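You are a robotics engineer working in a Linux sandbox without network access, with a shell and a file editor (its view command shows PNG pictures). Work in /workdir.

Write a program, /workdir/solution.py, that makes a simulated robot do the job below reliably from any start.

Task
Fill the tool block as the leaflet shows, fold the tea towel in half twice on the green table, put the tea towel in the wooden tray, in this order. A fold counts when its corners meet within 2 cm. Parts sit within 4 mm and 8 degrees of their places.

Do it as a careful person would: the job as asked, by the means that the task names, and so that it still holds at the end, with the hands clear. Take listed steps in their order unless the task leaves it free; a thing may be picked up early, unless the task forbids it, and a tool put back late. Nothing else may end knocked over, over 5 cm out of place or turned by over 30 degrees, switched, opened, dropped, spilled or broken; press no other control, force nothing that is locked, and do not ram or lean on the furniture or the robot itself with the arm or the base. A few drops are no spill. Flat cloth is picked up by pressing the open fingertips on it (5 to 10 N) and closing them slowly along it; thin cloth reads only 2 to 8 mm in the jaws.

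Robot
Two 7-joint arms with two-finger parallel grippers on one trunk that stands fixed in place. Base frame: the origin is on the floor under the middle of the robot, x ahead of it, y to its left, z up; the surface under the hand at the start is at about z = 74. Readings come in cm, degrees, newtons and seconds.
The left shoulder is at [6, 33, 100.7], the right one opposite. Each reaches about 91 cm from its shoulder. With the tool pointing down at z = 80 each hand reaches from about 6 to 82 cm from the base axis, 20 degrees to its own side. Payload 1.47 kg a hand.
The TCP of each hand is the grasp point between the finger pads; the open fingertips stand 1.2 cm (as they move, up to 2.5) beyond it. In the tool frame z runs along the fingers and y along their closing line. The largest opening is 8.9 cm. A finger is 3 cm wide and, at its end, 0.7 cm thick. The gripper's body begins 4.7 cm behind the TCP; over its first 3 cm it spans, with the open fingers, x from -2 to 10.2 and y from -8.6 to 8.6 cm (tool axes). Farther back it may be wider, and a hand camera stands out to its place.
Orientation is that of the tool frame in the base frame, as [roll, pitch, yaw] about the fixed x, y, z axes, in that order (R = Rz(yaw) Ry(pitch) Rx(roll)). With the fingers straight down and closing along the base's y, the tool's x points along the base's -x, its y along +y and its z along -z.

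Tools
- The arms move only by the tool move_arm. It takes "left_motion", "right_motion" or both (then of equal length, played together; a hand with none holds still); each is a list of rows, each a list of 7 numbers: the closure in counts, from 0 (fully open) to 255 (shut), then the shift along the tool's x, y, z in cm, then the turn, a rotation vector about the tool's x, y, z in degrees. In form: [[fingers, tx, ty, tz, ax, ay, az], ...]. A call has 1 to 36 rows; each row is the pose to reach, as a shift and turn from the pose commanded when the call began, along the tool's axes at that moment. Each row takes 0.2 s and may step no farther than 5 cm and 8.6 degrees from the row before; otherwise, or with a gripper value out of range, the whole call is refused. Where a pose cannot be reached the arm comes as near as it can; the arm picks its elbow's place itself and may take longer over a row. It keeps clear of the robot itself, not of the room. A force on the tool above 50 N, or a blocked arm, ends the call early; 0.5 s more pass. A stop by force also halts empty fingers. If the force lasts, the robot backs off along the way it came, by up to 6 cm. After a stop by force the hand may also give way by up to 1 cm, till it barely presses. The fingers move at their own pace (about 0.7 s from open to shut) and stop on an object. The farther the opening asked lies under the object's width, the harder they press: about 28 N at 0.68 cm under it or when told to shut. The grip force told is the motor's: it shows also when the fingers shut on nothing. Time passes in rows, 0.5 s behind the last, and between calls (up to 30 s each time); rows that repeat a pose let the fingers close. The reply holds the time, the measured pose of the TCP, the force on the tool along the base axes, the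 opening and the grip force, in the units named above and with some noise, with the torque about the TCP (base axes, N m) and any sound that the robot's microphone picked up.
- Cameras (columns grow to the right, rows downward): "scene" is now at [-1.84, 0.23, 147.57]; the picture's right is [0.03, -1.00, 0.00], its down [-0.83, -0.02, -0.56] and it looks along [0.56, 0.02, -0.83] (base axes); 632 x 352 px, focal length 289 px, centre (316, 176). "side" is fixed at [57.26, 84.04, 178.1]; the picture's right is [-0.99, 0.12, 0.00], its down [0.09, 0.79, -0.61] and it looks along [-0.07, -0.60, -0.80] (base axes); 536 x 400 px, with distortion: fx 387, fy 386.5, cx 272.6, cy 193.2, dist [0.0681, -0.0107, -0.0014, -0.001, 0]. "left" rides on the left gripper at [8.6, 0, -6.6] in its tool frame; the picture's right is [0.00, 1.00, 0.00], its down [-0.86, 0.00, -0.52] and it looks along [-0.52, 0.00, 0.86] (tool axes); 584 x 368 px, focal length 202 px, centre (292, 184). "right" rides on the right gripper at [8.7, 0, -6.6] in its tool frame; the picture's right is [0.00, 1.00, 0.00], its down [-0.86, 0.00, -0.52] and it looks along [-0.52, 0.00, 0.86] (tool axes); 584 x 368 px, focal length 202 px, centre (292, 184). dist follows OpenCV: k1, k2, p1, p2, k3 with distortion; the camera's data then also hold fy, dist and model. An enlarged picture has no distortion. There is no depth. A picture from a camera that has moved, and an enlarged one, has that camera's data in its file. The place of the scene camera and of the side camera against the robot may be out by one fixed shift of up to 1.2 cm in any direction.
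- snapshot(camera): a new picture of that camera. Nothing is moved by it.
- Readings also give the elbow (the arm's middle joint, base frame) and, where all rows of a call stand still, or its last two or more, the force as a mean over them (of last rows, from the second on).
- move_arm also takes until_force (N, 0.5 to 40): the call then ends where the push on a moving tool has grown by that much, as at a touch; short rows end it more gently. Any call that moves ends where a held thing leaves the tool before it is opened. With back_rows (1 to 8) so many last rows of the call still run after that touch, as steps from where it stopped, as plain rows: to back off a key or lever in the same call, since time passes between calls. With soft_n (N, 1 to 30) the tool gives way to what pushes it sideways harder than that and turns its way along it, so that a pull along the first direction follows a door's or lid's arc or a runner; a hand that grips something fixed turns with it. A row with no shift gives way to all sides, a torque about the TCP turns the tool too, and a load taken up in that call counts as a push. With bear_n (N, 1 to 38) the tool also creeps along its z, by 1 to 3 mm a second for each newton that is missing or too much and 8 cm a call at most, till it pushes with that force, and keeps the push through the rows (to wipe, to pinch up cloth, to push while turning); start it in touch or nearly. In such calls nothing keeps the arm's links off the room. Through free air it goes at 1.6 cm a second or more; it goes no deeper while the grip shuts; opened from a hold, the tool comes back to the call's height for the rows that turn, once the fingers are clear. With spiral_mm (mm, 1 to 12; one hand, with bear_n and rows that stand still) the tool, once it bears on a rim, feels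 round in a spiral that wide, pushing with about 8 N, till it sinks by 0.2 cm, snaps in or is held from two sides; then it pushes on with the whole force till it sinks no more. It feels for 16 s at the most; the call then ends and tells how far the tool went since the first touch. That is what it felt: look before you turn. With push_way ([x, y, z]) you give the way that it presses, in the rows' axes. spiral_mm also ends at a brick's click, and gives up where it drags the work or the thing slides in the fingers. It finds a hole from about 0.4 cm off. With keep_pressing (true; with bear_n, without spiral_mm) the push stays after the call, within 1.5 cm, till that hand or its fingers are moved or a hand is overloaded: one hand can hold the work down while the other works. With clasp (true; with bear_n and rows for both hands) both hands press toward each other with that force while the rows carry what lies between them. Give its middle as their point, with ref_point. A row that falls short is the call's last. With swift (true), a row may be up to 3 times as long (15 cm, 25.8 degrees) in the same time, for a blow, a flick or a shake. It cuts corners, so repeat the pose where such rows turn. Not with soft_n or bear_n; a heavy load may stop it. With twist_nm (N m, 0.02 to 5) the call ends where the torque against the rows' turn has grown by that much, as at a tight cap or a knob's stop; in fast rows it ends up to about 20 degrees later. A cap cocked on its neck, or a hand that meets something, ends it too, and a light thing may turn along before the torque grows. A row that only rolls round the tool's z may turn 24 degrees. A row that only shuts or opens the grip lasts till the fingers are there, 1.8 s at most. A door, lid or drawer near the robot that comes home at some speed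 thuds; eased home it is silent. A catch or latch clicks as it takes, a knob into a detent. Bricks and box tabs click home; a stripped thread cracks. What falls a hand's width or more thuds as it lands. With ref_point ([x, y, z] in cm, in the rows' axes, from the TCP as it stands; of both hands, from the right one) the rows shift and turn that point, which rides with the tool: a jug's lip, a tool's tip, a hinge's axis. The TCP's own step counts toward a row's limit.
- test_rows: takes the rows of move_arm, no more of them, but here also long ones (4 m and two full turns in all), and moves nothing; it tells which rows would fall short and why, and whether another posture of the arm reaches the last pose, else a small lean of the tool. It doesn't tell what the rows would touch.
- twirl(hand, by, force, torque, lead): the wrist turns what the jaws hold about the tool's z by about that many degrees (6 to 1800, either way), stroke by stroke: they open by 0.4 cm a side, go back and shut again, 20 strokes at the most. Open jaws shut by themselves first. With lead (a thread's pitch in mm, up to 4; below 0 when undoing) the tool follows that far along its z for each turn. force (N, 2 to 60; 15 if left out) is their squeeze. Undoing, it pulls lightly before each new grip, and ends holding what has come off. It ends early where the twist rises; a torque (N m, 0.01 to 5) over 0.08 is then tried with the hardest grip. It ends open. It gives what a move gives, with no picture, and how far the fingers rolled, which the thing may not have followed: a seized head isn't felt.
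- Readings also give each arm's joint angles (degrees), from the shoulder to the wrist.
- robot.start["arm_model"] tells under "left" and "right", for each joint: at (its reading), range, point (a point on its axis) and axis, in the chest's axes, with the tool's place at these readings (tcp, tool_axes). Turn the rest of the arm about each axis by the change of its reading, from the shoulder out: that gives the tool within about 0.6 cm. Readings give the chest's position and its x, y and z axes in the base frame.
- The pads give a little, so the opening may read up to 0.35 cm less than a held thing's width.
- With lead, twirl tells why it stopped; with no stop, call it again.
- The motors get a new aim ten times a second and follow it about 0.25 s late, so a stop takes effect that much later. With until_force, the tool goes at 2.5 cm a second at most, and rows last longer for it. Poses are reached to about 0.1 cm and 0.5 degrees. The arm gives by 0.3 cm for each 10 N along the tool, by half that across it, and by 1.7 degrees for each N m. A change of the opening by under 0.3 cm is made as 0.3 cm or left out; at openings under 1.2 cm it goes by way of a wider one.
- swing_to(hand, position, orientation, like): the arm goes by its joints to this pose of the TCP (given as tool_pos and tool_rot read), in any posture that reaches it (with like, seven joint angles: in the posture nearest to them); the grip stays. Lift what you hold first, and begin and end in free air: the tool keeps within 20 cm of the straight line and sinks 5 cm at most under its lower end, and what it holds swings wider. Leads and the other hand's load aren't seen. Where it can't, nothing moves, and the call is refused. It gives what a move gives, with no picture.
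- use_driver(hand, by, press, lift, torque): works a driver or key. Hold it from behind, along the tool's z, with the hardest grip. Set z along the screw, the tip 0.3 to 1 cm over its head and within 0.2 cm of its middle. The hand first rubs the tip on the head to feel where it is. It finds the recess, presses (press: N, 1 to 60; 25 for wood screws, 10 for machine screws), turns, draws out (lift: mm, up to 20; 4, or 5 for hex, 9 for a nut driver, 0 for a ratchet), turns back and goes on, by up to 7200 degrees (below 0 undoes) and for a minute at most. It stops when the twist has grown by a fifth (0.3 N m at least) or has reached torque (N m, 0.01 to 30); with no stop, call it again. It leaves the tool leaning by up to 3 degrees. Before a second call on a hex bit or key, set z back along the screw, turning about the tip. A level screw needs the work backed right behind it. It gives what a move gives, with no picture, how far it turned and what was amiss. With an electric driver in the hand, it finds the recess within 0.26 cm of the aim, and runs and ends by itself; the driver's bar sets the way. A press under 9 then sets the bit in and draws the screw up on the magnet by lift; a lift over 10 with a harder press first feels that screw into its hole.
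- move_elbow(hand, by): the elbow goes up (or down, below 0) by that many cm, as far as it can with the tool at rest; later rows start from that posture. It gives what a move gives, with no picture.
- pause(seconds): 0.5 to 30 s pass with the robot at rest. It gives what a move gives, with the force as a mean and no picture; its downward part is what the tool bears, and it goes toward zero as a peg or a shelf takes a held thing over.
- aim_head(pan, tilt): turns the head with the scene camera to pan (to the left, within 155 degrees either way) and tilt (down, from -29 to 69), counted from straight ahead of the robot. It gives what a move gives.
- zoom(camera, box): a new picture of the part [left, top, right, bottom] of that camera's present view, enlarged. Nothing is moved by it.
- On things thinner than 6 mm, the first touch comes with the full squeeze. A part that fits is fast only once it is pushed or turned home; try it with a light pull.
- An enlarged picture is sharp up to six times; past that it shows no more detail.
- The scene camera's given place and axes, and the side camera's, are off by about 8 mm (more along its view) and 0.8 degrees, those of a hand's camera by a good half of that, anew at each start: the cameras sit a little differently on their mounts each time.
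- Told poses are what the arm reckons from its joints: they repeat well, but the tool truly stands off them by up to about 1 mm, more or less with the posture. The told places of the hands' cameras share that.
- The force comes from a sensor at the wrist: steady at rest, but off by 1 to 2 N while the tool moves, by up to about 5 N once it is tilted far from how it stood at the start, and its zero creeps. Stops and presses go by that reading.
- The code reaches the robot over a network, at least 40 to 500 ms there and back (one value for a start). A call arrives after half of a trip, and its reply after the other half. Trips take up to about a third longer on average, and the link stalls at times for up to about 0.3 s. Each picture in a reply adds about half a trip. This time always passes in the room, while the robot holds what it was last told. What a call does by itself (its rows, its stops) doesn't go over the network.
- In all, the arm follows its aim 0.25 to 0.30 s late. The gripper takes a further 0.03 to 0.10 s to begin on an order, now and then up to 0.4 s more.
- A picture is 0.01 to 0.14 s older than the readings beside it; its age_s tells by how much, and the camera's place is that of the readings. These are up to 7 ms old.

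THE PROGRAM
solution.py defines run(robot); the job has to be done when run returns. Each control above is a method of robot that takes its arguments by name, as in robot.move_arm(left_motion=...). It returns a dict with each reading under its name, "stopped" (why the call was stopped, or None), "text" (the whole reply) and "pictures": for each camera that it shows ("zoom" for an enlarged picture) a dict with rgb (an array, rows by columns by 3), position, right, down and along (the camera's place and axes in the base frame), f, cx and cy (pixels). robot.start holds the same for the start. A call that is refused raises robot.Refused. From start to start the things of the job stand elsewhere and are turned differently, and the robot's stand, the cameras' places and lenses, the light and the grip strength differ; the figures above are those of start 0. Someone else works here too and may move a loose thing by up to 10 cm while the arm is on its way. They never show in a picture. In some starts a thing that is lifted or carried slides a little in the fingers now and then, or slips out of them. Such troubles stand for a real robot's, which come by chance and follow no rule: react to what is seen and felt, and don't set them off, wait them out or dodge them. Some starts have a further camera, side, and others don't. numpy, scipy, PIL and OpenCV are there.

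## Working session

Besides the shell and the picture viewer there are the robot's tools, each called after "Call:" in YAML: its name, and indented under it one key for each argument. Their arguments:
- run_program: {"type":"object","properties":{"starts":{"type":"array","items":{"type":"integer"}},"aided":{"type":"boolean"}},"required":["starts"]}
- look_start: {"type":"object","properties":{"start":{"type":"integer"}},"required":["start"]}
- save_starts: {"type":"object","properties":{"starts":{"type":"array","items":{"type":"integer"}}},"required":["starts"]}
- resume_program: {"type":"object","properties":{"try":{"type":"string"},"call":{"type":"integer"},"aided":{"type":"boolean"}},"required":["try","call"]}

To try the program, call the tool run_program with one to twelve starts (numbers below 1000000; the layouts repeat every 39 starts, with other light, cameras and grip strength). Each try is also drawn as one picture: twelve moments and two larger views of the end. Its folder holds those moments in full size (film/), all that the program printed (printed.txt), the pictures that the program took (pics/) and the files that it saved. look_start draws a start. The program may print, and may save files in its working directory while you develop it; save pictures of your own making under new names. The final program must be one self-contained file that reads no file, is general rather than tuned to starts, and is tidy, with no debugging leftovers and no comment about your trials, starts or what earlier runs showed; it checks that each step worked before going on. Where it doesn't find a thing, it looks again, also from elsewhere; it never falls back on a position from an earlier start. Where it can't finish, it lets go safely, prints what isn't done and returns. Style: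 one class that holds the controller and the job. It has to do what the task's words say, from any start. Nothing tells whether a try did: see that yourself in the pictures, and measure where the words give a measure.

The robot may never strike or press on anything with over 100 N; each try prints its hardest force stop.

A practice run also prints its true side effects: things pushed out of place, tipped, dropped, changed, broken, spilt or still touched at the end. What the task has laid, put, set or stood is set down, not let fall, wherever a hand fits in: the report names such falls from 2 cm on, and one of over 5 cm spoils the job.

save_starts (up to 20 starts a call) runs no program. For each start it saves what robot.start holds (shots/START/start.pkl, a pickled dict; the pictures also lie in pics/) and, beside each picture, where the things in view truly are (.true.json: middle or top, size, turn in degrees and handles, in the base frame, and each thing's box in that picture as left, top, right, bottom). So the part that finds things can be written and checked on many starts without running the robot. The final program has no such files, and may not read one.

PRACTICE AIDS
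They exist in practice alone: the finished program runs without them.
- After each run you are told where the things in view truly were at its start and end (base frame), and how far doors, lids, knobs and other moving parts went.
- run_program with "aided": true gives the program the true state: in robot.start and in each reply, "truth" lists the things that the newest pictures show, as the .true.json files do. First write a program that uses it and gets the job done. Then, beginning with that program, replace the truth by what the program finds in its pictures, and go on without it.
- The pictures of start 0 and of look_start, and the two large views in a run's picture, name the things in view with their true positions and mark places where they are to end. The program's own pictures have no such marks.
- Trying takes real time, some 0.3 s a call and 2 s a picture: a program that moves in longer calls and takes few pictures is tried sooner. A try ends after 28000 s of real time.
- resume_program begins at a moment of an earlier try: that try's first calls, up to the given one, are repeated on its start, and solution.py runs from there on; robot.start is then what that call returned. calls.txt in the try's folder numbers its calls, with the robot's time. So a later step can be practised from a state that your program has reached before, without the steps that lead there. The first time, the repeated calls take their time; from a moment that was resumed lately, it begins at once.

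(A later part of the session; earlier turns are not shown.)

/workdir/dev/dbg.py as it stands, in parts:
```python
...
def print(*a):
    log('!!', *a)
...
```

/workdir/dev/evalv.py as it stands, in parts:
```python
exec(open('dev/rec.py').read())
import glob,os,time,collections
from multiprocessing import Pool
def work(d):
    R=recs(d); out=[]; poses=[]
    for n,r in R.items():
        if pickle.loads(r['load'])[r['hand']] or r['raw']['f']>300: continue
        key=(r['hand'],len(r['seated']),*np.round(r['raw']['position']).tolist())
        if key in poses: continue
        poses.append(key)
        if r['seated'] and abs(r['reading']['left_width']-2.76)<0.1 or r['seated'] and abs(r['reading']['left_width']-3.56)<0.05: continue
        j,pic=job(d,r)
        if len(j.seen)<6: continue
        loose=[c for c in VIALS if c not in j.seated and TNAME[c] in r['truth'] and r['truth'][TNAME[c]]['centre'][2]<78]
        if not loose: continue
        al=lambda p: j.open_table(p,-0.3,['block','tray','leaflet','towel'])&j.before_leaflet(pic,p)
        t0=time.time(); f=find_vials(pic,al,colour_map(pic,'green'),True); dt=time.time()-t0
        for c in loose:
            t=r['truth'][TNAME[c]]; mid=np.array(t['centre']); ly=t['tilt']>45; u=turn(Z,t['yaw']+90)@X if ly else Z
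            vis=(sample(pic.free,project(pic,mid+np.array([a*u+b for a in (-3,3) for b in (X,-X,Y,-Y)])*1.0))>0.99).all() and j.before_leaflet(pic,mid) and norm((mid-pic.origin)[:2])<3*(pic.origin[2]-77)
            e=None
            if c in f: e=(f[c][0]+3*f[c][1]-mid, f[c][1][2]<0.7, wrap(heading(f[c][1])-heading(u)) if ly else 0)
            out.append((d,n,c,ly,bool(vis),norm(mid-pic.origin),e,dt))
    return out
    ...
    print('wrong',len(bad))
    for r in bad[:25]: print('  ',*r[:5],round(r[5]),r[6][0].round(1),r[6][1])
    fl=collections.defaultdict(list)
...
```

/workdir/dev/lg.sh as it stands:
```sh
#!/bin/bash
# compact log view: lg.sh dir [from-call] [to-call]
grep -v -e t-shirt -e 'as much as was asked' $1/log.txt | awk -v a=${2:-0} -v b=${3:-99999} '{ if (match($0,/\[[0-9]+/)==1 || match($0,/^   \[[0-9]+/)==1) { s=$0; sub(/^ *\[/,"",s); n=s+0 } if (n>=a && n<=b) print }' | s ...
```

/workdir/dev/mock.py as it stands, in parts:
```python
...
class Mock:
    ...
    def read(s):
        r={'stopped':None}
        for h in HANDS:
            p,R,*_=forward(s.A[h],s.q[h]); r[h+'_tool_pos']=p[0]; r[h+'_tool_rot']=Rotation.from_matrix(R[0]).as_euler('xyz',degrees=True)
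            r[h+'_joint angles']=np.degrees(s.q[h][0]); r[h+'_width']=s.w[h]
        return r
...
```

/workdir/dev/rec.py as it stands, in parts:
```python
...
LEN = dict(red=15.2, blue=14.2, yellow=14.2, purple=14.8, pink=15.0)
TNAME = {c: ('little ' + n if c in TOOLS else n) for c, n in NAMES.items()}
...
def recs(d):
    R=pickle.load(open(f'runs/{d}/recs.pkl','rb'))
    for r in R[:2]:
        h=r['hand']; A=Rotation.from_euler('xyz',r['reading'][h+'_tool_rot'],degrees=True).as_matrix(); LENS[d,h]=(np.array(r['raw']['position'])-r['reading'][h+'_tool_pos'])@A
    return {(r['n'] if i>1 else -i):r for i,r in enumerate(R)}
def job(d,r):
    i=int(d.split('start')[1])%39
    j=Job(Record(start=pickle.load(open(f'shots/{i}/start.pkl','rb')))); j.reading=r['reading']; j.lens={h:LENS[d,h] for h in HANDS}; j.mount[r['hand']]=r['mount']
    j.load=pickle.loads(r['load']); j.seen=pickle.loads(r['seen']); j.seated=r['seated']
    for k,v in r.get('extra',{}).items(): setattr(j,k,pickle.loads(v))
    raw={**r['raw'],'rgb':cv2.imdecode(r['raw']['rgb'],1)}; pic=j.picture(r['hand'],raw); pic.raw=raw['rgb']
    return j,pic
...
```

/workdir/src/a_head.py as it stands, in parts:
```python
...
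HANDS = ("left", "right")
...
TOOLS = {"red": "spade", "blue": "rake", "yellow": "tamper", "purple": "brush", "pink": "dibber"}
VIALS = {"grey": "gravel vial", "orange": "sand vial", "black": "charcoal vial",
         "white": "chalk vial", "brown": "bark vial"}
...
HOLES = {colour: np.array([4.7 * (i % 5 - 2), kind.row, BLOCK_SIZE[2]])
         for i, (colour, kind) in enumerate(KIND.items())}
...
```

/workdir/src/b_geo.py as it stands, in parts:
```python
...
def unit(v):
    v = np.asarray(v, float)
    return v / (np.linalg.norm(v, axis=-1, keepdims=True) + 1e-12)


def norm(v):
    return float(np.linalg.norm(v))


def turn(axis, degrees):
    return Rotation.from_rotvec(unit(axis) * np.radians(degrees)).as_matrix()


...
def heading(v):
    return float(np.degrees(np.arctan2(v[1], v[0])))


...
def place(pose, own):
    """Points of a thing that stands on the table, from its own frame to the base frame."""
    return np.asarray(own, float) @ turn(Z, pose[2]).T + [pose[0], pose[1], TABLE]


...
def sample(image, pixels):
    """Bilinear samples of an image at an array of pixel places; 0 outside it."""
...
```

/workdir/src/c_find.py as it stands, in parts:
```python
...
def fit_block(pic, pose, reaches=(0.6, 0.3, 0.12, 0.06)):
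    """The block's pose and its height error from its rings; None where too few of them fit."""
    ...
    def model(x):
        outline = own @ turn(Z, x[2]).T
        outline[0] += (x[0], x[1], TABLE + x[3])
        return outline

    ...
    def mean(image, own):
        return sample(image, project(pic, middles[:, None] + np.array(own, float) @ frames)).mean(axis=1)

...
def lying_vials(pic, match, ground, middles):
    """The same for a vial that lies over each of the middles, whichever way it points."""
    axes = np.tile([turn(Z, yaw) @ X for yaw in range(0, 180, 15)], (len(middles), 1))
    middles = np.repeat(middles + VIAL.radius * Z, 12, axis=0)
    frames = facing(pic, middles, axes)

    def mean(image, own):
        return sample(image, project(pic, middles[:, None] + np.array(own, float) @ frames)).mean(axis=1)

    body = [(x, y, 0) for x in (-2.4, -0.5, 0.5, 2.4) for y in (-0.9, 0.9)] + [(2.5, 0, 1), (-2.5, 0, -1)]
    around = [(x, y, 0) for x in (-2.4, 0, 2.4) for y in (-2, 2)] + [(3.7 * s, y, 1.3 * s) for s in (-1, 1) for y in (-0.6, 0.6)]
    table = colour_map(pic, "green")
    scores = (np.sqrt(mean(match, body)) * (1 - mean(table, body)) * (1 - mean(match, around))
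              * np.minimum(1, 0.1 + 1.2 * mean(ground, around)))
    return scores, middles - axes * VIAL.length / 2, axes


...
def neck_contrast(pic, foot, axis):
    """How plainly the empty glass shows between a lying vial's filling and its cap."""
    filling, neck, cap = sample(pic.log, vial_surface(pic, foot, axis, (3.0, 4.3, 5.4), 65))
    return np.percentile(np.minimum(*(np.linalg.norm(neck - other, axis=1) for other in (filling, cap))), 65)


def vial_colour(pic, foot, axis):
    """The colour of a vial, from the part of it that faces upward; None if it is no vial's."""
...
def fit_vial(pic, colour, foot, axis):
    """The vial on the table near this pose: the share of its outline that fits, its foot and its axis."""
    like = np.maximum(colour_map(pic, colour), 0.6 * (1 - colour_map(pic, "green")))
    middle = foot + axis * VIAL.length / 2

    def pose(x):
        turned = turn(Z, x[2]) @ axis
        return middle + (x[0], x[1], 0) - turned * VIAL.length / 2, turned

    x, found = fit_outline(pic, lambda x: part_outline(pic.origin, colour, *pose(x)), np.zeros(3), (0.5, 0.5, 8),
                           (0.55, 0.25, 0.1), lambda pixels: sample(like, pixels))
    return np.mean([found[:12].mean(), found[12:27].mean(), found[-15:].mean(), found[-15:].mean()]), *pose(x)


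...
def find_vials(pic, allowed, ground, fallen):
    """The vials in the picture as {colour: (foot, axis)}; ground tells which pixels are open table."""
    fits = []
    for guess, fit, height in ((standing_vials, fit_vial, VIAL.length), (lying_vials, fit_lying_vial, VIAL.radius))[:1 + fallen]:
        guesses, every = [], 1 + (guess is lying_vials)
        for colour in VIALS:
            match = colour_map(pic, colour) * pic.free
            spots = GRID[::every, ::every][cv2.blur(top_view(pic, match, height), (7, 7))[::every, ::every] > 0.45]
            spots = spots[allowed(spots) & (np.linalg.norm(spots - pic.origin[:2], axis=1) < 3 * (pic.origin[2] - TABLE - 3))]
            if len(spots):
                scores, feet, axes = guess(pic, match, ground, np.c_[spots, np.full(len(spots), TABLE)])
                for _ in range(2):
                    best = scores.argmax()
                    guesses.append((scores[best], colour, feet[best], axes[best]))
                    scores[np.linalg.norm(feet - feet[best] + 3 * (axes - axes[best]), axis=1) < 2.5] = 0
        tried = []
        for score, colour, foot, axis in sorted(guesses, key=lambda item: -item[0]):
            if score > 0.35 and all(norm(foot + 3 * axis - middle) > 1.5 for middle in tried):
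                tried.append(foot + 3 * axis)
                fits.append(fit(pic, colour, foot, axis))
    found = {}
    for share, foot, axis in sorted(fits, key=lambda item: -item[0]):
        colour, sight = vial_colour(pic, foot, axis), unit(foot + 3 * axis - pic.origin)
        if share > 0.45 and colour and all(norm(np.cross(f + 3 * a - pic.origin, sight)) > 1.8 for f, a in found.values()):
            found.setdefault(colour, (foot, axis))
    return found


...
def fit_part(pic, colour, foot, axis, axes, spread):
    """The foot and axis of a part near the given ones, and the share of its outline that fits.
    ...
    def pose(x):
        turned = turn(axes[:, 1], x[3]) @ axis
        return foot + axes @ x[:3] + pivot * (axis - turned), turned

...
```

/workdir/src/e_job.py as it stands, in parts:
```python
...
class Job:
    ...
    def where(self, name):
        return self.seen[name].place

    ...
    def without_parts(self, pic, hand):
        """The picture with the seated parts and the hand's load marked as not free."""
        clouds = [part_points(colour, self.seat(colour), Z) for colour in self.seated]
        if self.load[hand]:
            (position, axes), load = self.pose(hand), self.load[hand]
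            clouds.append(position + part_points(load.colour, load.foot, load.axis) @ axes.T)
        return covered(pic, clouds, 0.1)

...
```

View /workdir/view/a.png

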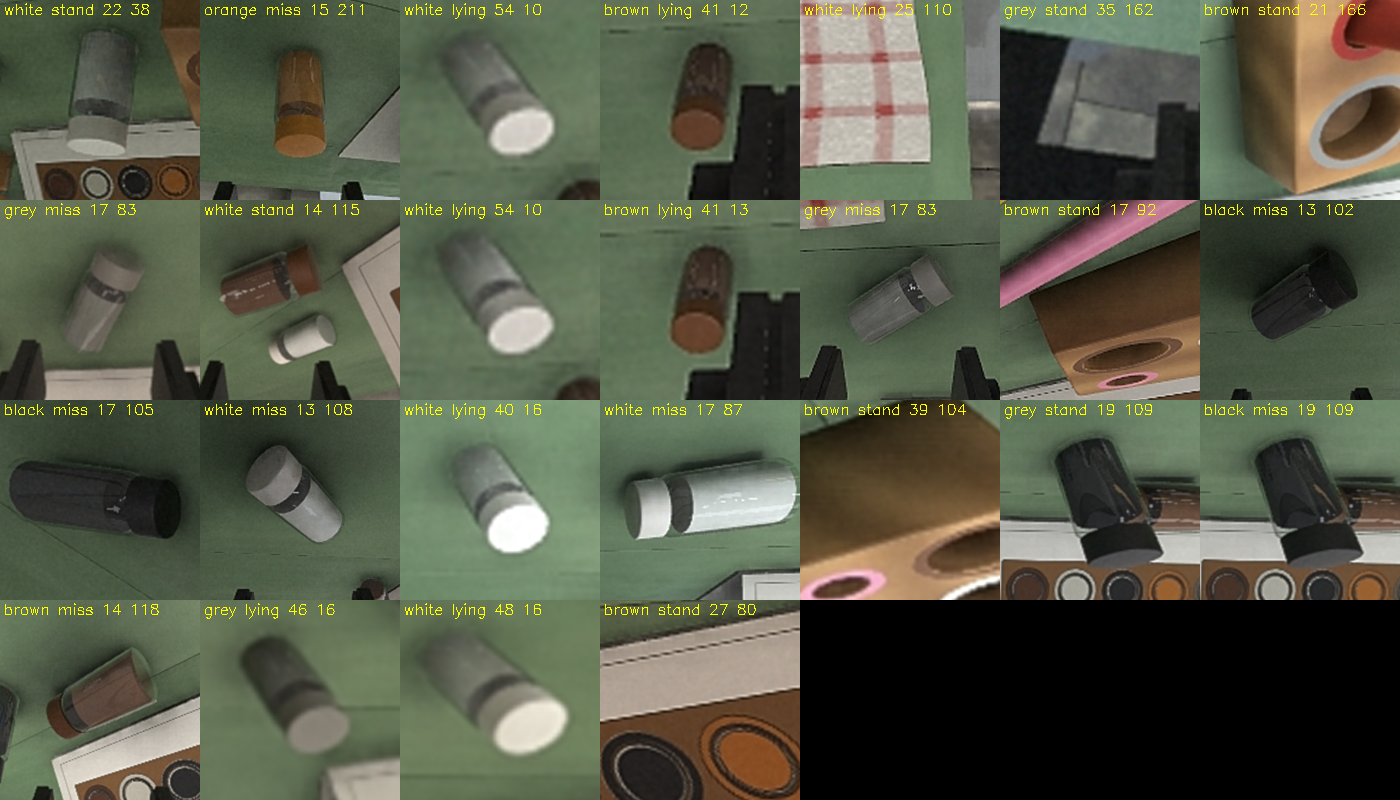

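```bash
cd /workdir && export OMP_NUM_THREADS=1 OPENBLAS_NUM_THREADS=1 && python - <<'E'
p='src/c_find.py'; s=open(p).read()
s=s.replace('''    body = [(x, y, 0) for x in (-2.4, -0.5, 0.5, 2.4) for y in (-0.9, 0.9)] + [(2.5, 0, 1), (-2.5, 0, -1)]
    around = [(x, y, 0) for x in (-2.4, 0, 2.4) for y in (-2, 2)] + [(3.7 * s, y, 1.3 * s) for s in (-1, 1) for y in (-0.6, 0.6)]
''','''    body = [(x * s, y, z * s) for s in (-1, 1) for x, y, z in ((0.5, 0, 0), (2.4, -1.1, 0), (2.4, 1.1, 0), (2.3, 0, 1), (2.7, 0, 1.2))]
    around = [(x * s, y, z * s) for s in (-1, 1) for x, y, z in ((0, 2 * s, 0), (2.4, -1.65, 0), (2.4, 1.65, 0), (3.2, 0, 1.4), (3.6, 0, 1.4))]
''')
s=s.replace("(0.55, 0.25, 0.1), lambda pixels: sample(like, pixels))","(0.55, 0.4, 0.2, 0.1), lambda pixels: sample(like, pixels))")
s=s.replace("                fits.append(fit(pic, colour, foot, axis))","                fits.append(fit(pic, colour, foot, axis))\n                DBG.append((score,*fits[-1],vial_colour(pic,*fits[-1][1:]),neck_contrast(pic,*fits[-1][1:])))")
open('/tmp/c_dbg.py','w').write(s)
s=s.replace("\n                DBG.append((score,*fits[-1],vial_colour(pic,*fits[-1][1:]),neck_contrast(pic,*fits[-1][1:])))","")
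open(p,'w').write(s)
s=open('dev/evalv.py').read()
s=s.replace("import glob","exec(open('/tmp/c_dbg.py').read()); DBG=[]\nimport glob").replace("        for c in loose:\n","""        for q in DBG:
            mid=q[2]+3*q[3]; best=min(VIALS,key=lambda c:norm(r['truth'][TNAME[c]]['centre']-mid) if TNAME[c] in r['truth'] else 99); t=r['truth'].get(TNAME[best]) or dict(centre=0,tilt=0)
            dd=norm(t['centre']-mid); ok=dd<1.4 and (t['tilt']>45)==(q[3][2]<.7)
            ALL.append((d,n,'TP' if ok and q[4]==best else 'colour' if ok else 'near' if dd<4.5 else 'FP',q[3][2]<.7,q[0],q[1],q[4],q[5],norm(mid-pic.origin)))
        DBG.clear()
        for c in loose:\n""").replace("out=[]; poses=[]","out=[]; poses=[]; ALL=[]").replace("    return out","    pickle.dump(ALL,open(f'/tmp/all_{d}.pkl','wb')); return out").replace("for r in bad[:25]","for r in bad[:0]")
open('/tmp/evalv2.py','w').write(s)
E
python /tmp/evalv2.py '033_*' '032_*'; python - <<'E'
import pickle,glob,numpy as np
np.set_printoptions(precision=2,suppress=True)
A=sum([pickle.load(open(f,'rb')) for f in glob.glob('/tmp/all_*.pkl')],[])
for ly in (0,1):
    for k in ('TP','colour','near','FP'):
        for lo,hi in ((0,30),(30,99)):
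            S=np.array([(a[4],a[5],a[7]) for a in A if a[2]==k and a[3]==ly and (a[6] or k=='colour') and a[5]>.35 and lo<a[8]<=hi])
            if len(S): print('lying',ly,k,lo,len(S),'score',np.percentile(S[:,0],[5,25,50,75,95]),'share',np.percentile(S[:,1],[5,25,50,75,95]),'neck',np.percentile(S[:,2],[5,25,50,75]))
E
```

```text
time 3.0611231342933816 6.540972471237183
lying 0 d 0-24: grey 9/9 e0.23  orange 12/13 e0.18  black 11/12 e0.18  white 10/11 e0.19  brown 9/9 e0.17  
lying 0 d 24-40: grey 14/19 e0.45  orange 15/15 e0.33  black 29/29 e0.29  white 14/19 e0.37  brown 15/15 e0.31  
lying 0 d 40-60: grey 30/31 e0.44  orange 19/19 e0.42  black 32/33 e0.40  white 28/33 e0.38  brown 29/29 e0.38  
lying 1 d 0-24: grey 8/11 e0.15  orange 6/6 e0.09  black 7/8 e0.13  white 14/15 e0.14  brown 6/7 e0.15  
lying 1 d 24-40: grey 7/9 e0.18  orange 3/3 e0.21  black 6/7 e0.17  white 13/15 e0.23  brown 4/5 e0.20  
lying 1 d 40-60: grey 5/8 e0.24  orange 5/5 e0.36  black 7/8 e0.43  white 10/14 e0.33  brown 10/14 e0.37  
wrong 30
flips {}
yaw err 1.2092238098144703
near misses [('032_start10002', 38, 'white', False), ('032_start10002', 211, 'orange', False), ('033_start10003', 83, 'grey', True), ('033_start10007', 83, 'grey', True), ('033_start10007', 102, 'black', True), ('033_start10011', 87, 'white', True), ('033_start10011', 109, 'black', False)]
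lying 0 TP 0 82 score [0.53 0.81 0.94 1.   1.  ] share [0.55 0.78 0.88 0.94 1.  ] neck [0.11 0.19 0.32 0.49]
lying 0 TP 30 258 score [0.61 0.78 0.89 0.98 1.  ] share [0.66 0.82 0.94 1.   1.  ] neck [0.09 0.21 0.33 0.46]
lying 0 colour 0 3 score [0.41 0.57 0.77 0.78 0.79] share [0.44 0.64 0.88 0.88 0.88] neck [0.24 0.37 0.55 0.57]
lying 0 colour 30 1 score [0.71 0.71 0.71 0.71 0.71] share [0.53 0.53 0.53 0.53 0.53] neck [0.47 0.47 0.47 0.47]
lying 0 near 0 10 score [0.43 0.55 0.62 0.74 0.82] share [0.37 0.43 0.48 0.53 0.55] neck [0.05 0.08 0.38 0.74]
lying 0 near 30 49 score [0.37 0.44 0.5  0.65 0.81] share [0.36 0.41 0.46 0.56 0.67] neck [0.09 0.15 0.23 0.36]
lying 0 FP 0 19 score [0.36 0.4  0.43 0.45 0.51] share [0.35 0.37 0.42 0.43 0.55] neck [0.09 0.23 0.31 0.64]
lying 0 FP 30 119 score [0.35 0.39 0.46 0.5  0.66] share [0.35 0.38 0.42 0.49 0.57] neck [0.03 0.11 0.29 0.46]
lying 1 TP 0 62 score [0.48 0.65 0.75 0.82 0.91] share [0.38 0.56 0.73 0.84 0.88] neck [0.2  0.45 0.81 1.34]
lying 1 TP 30 76 score [0.5  0.59 0.67 0.79 0.88] share [0.39 0.66 0.76 0.84 0.88] neck [0.24 0.39 0.85 1.33]
lying 1 colour 0 1 score [0.42 0.42 0.42 0.42 0.42] share [0.74 0.74 0.74 0.74 0.74] neck [0.54 0.54 0.54 0.54]
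lying 1 colour 30 1 score [0.47 0.47 0.47 0.47 0.47] share [0.41 0.41 0.41 0.41 0.41] neck [0.24 0.24 0.24 0.24]
lying 1 near 0 23 score [0.39 0.44 0.53 0.61 0.67] share [0.36 0.38 0.39 0.44 0.52] neck [0.1  0.18 0.29 0.37]
lying 1 near 30 184 score [0.4  0.5  0.57 0.66 0.75] share [0.36 0.41 0.48 0.55 0.71] neck [0.16 0.25 0.33 0.44]
lying 1 FP 0 3 score [0.41 0.41 0.42 0.46 0.5 ] share [0.37 0.37 0.38 0.39 0.4 ] neck [0.2  0.2  0.21 0.24]
lying 1 FP 30 45 score [0.37 0.4  0.43 0.47 0.59] share [0.36 0.44 0.46 0.51 0.6 ] neck [0.12 0.21 0.28 0.34]
```

```bash
cd /workdir && export OMP_NUM_THREADS=1 OPENBLAS_NUM_THREADS=1 && python - <<'E'
p='src/c_find.py'; s=open(p).read()
s=s.replace('''                fits.append(fit(pic, colour, foot, axis))
    found = {}
    for share, foot, axis in sorted(fits, key=lambda item: -item[0]):
        colour, sight = vial_colour(pic, foot, axis), unit(foot + 3 * axis - pic.origin)
        if share > 0.45 and colour''','''                share, foot, axis = fit(pic, colour, foot, axis)
                fits.append(((score + share) * (share > 0.25), foot, axis))
    found = {}
    for merit, foot, axis in sorted(fits, key=lambda item: -item[0]):
        colour, sight = vial_colour(pic, foot, axis), unit(foot + 3 * axis - pic.origin)
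        if merit > 1.12 and colour''')
open(p,'w').write(s)
E
dev/lg.sh runs/032_start10007 200 262 | cut -c1-110 | uniq -c | head -24; dev/lg.sh runs/032_start10009 390 410 | cut -c1-110 | uniq -c | head -12;  cat > /tmp/a.py <<'E'
exec(open('dev/rec.py').read())
for d in ('032_start10007','032_start10009'):
    R=recs(d); r=R[max(R)]; j,pic=job(d,r); print(d,r['n'],r['reading']['left_tool_pos'],r['reading']['left_tool_rot'],r['reading']['left_joint angles'],r['reading']['right_tool_pos'],j.seated,j.load, j.where('block'))
for d,n in (('033_start10011',96),('033_start10013',91)):
    R=recs(d)
    for k in (max(k for k in R if k<n),min(k for k in R if k>n)):
        r=R[k]; print(d,k,[r['reading'][h+q] for h in HANDS for q in ('_tool_pos','_tool_rot','_joint angles')])
E
python /tmp/a.py; sed -n 88,97p runs/033_start10011/calls.txt | tr '\n' ';';  sed -n 86,93p runs/033_start10013/calls.txt | tr '\n' ';'
```

```text
      1 [201] let go at [.01 -.01 -.11]
      1 [204] seated False err [-.01 -.05 .] yaw 52.0 tilt 0 
      1 !! Trying again: the chalk vial doesn't stand in its hole.
      1 [227] swing left [. . -. -. -. . .]
      1 [237] pick black left yaw -41 lean 30 open 4.9
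      1 [242] swing left [. -. -. . . -. -.]
      1 [244] hover err [-.14 .04 .] yaw 141.0 tilt 0
      1 [250] load [-.12 -.01 .16] err [.03 -.05 -.1] yaw 141.0 tilt 0
      1 [253] load [-.01 . .03] err [.06 -.04 -.15] yaw 173.0 tilt 0
      1 [257] let go at [.06 -.02 -.1]
      1 [260] seated True err [-.01 -.03 .] yaw 173.0 tilt 0 
      1 [260] pick white left yaw -56 lean 0 open 4.9
      1 !! Trying again: the left hand has no clear way.
      1 [262] pick white left yaw -56 lean 0 open 4.9
      1 !! Trying again: the left hand has no clear way.
      1 [262] pick white left yaw -56 lean 0 open 4.9
      1 !! Trying again: the left hand has no clear way.
      1 [262] pick white left yaw -56 lean 0 open 4.9
      1 !! Trying again: the left hand has no clear way.
      1 [262] pick white left yaw -56 lean 0 open 4.9
      1 !! Trying again: the left hand has no clear way.
      1 [262] pick white left yaw -56 lean 0 open 4.9
      1 !! Trying again: the left hand has no clear way.
      1 [262] pick white left yaw -56 lean 0 open 4.9
      1  [390] stopped: stopped in row 3 (left hand): it sank and bears again, or is held from two sides; the commande
      1 [390] SPIRAL time_s: 938.8 left_tool_pos: [65.83, 41.63, 82.22] left_tool_rot: [179.8, -.4, -167.6] left_ft_fo
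      1 [390] let go at [-.12 -.02 -.03]
      1 [393] seated True err [-.08 .06 .] yaw 20.0 tilt 0 
      1 [393] pick black left aside yaw -31 lean 15 open 4.9
      1 [396] hover err [-.34 .23 .] yaw 31.0 tilt 0
      1 [402] load [-.29 -.03 .35] err [-. .05 -.3] yaw 31.0 tilt 0
      1 [404] load [-. . .] err [-.02 .01 -.2] yaw 5.0 tilt 0
      1 [405] let go at [41.01 -20.99 73.77]
      1 [407] pick black left yaw -57 lean 0 open 4.9
      1 !! Trying again: the left hand has no clear way.
      1 [408] pick black left yaw -57 lean 0 open 4.9
032_start10007 260 [49.14, 33.71, 87.22] [-180.0, 30.1, 171.5] [-74.1, -37.0, 76.3, 150.5, 86.5, 35.0, 106.8] [33.98, -36.0, 104.05] {'orange', 'grey', 'red', 'purple', 'brown', 'blue', 'yellow', 'pink'} {'left': None, 'right': None} [ 55.22  32.82 261.58  -0.02]
032_start10009 404 [40.48, -20.17, 83.03] [179.8, 15.0, 122.7] [25.5, 37.3, 36.2, 101.1, -35.0, 36.6, -157.9] [33.95, -35.97, 103.81] {'orange', 'red', 'purple', 'blue', 'yellow', 'pink'} {'left': namespace(colour='black', foot=array([ 0.62, -0.03,  6.07]), axis=array([-0.26,  0.  , -0.97]), aside=True), 'right': None} [ 63.22  45.88 102.19  -0.25]
033_start10011 95 [[45.76, 25.88, 84.99], [-179.7, 29.9, 150.0], [-66.6, -45.6, 76.4, 154.7, 94.0, 49.7, 90.5], [66.87, -14.69, 83.5], [-179.9, 29.7, 176.6], [-21.2, 37.4, 43.8, 107.7, -73.4, 32.6, -105.7]]
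033_start10011 98 [[69.87, 7.19, 84.96], [-179.9, 29.7, 138.1], [-111.4, -60.6, 111.4, 93.6, 89.7, 55.7, 110.3], [44.22, -29.33, 97.43], [178.7, 10.1, 158.5], [-117.1, 37.1, 132.4, 139.5, -36.5, 63.1, -123.2]]
033_start10013 90 [[35.39, 14.64, 83.56], [-179.9, 30.1, 127.9], [-100.5, 30.7, 104.5, 166.5, -78.2, 6.7, -154.3], [34.15, -36.19, 103.93], [179.8, -0.1, 150.3], [10.5, -40.1, -12.4, 138.5, -7.9, 81.0, -148.1]]
033_start10013 94 [[65.86, 8.99, 83.47], [180.0, 0.2, 178.4], [-9.7, 53.0, 48.7, 76.9, -40.5, 67.7, -139.0], [34.15, -36.18, 103.95], [179.8, -0.1, 150.3], [10.5, -40.1, -12.4, 138.5, -7.8, 81.0, -148.1]]
88 173.3 s zoom;89 174.6 s move_arm;90 177.4 s move_arm;91 177.4 s snapshot;92 177.6 s zoom;93 180.2 s move_arm;94 180.3 s snapshot;95 180.4 s zoom;96 184.3 s move_arm;97 187.1 s move_arm;86 185.9 s snapshot;87 186.4 s zoom;88 189.4 s move_arm;89 189.7 s snapshot;90 190.1 s zoom;91 191.4 s move_arm;92 192.5 s move_arm;93 195.9 s move_arm;
```

```bash
cd /workdir && export OMP_NUM_THREADS=1 OPENBLAS_NUM_THREADS=1 && cat > dev/evali.py <<'E'
exec(open('dev/rec.py').read())
import glob,os
for d in sorted(map(os.path.basename,sum([glob.glob('runs/'+a) for a in sys.argv[1:]],[]))):
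    R=recs(d); last=None; rows={'tool':[],'vial':[]}; done=False
    for n,r in R.items():
        L=pickle.loads(r['load'])[r['hand']]
        if not L or r['hand']!='left': last=None; continue
        if last is None: last=L; k=0
        if 'tool block' not in r['truth']: continue
        p=np.array(r['reading']['left_tool_pos']); T=r['truth']['tool block']; T=np.r_[T['centre'][:2],T['yaw']]
        seat=place(T,HOLES[L.colour])
        if norm((p-seat)[:2])>6: continue
        k+=1
        if k>2: continue
        j,pic=job(d,r); p,A=j.pose('left'); t=r['truth'][TNAME[L.colour]]; ln=LEN.get(L.colour,6)
        f0,a0=p+A@last.foot,A@last.axis
        H=turn(Z,heading(A@Y)-90)
        b=fit_block(j.without_parts(pic,'left'),j.where('block'))
        if b is None: continue
        be=(place(b,HOLES[L.colour])-seat)@H; le=(f0+a0*ln/2-t['centre'])@H
        f,a,sh=fit_part(pic,L.colour,f0,a0,A,(0.5,0.1,0.5,0.01)); fe=(f+a*ln/2-t['centre'])@H
        rows['tool' if L.colour in TOOLS else 'vial'].append(np.r_[k,be[:2],(be-le)[:2],(be-fe)[:2],sh,b[3]])
    for kind,v in rows.items():
        v=np.array(v)
        if len(v)>1: print(d[4:],kind,len(v),'block',v[:,1:3].mean(0),'b-prior hi',v[v[:,0]==1,3:5].mean(0),'lo',v[v[:,0]==2,3:5].mean(0),'sd',v[:,3:5].std(0),'b-fit hi',np.median(v[v[:,0]==1,5:7],0),'z',v[:,8].mean().round(2))
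E
python dev/evali.py '032_*' '010_*' | sort -k2,2 -s
```

```text
start0 tool 12 block [0.13 0.04] b-prior hi [0.15 0.07] lo [0.16 0.02] sd [0.05 0.03] b-fit hi [0.11 0.12] z -0.03
start1 tool 12 block [0.05 0.07] b-prior hi [0.08 0.02] lo [0.05 0.01] sd [0.04 0.04] b-fit hi [-0.01 -0.02] z 0.01
start10002 tool 10 block [ 0.15 -0.01] b-prior hi [0.19 0.03] lo [0.13 0.04] sd [0.06 0.03] b-fit hi [0.02 0.04] z 0.02
start10003 tool 10 block [ 0.22 -0.07] b-prior hi [ 0.25 -0.07] lo [ 0.22 -0.06] sd [0.03 0.03] b-fit hi [ 0.03 -0.08] z 0.02
start10005 tool 10 block [-0.09 -0.02] b-prior hi [-0.12  0.02] lo [-0.05  0.02] sd [0.05 0.03] b-fit hi [-0.18  0.  ] z -0.03
start10007 tool 10 block [ 0.12 -0.06] b-prior hi [ 0.13 -0.03] lo [0.07 0.01] sd [0.06 0.04] b-fit hi [ 0.04 -0.05] z 0.04
start10009 tool 10 block [0.21 0.16] b-prior hi [0.19 0.01] lo [0.16 0.02] sd [0.07 0.03] b-fit hi [0.04 0.02] z 0.06
start7810 tool 10 block [ 0.1  -0.03] b-prior hi [ 0.08 -0.01] lo [0.07 0.02] sd [0.05 0.04] b-fit hi [-0.01  0.03] z 0.01
start0 vial 10 block [0.04 0.01] b-prior hi [0.07 0.02] lo [0.11 0.  ] sd [0.06 0.05] b-fit hi [0.04 0.02] z -0.04
start1 vial 6 block [-0.03  0.04] b-prior hi [ 0.04 -0.01] lo [ 0.04 -0.01] sd [0.06 0.03] b-fit hi [-0.01  0.  ] z 0.02
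start10002 vial 9 block [ 0.09 -0.05] b-prior hi [ 0.02 -0.04] lo [ 0.   -0.05] sd [0.04 0.03] b-fit hi [ 0.07 -0.07] z -0.03
start10003 vial 2 block [ 0.18 -0.02] b-prior hi [0.2  0.03] lo [0.14 0.05] sd [0.03 0.01] b-fit hi [-0.34 -0.17] z -0.1
start10005 vial 7 block [-0.15 -0.01] b-prior hi [0.07 0.04] lo [0.11 0.04] sd [0.14 0.04] b-fit hi [-0.02  0.04] z -0.1
start10007 vial 6 block [ 0.06 -0.01] b-prior hi [0.   0.03] lo [-0.06  0.05] sd [0.05 0.04] b-fit hi [ 0.07 -0.  ] z -0.02
start10009 vial 4 block [0.15 0.01] b-prior hi [0.28 0.01] lo [ 0.24 -0.02] sd [0.04 0.02] b-fit hi [0.09 0.02] z -0.24
start7810 vial 7 block [ 0.06 -0.  ] b-prior hi [0.16 0.03] lo [0.13 0.05] sd [0.09 0.04] b-fit hi [-0.   -0.01] z -0.05
```

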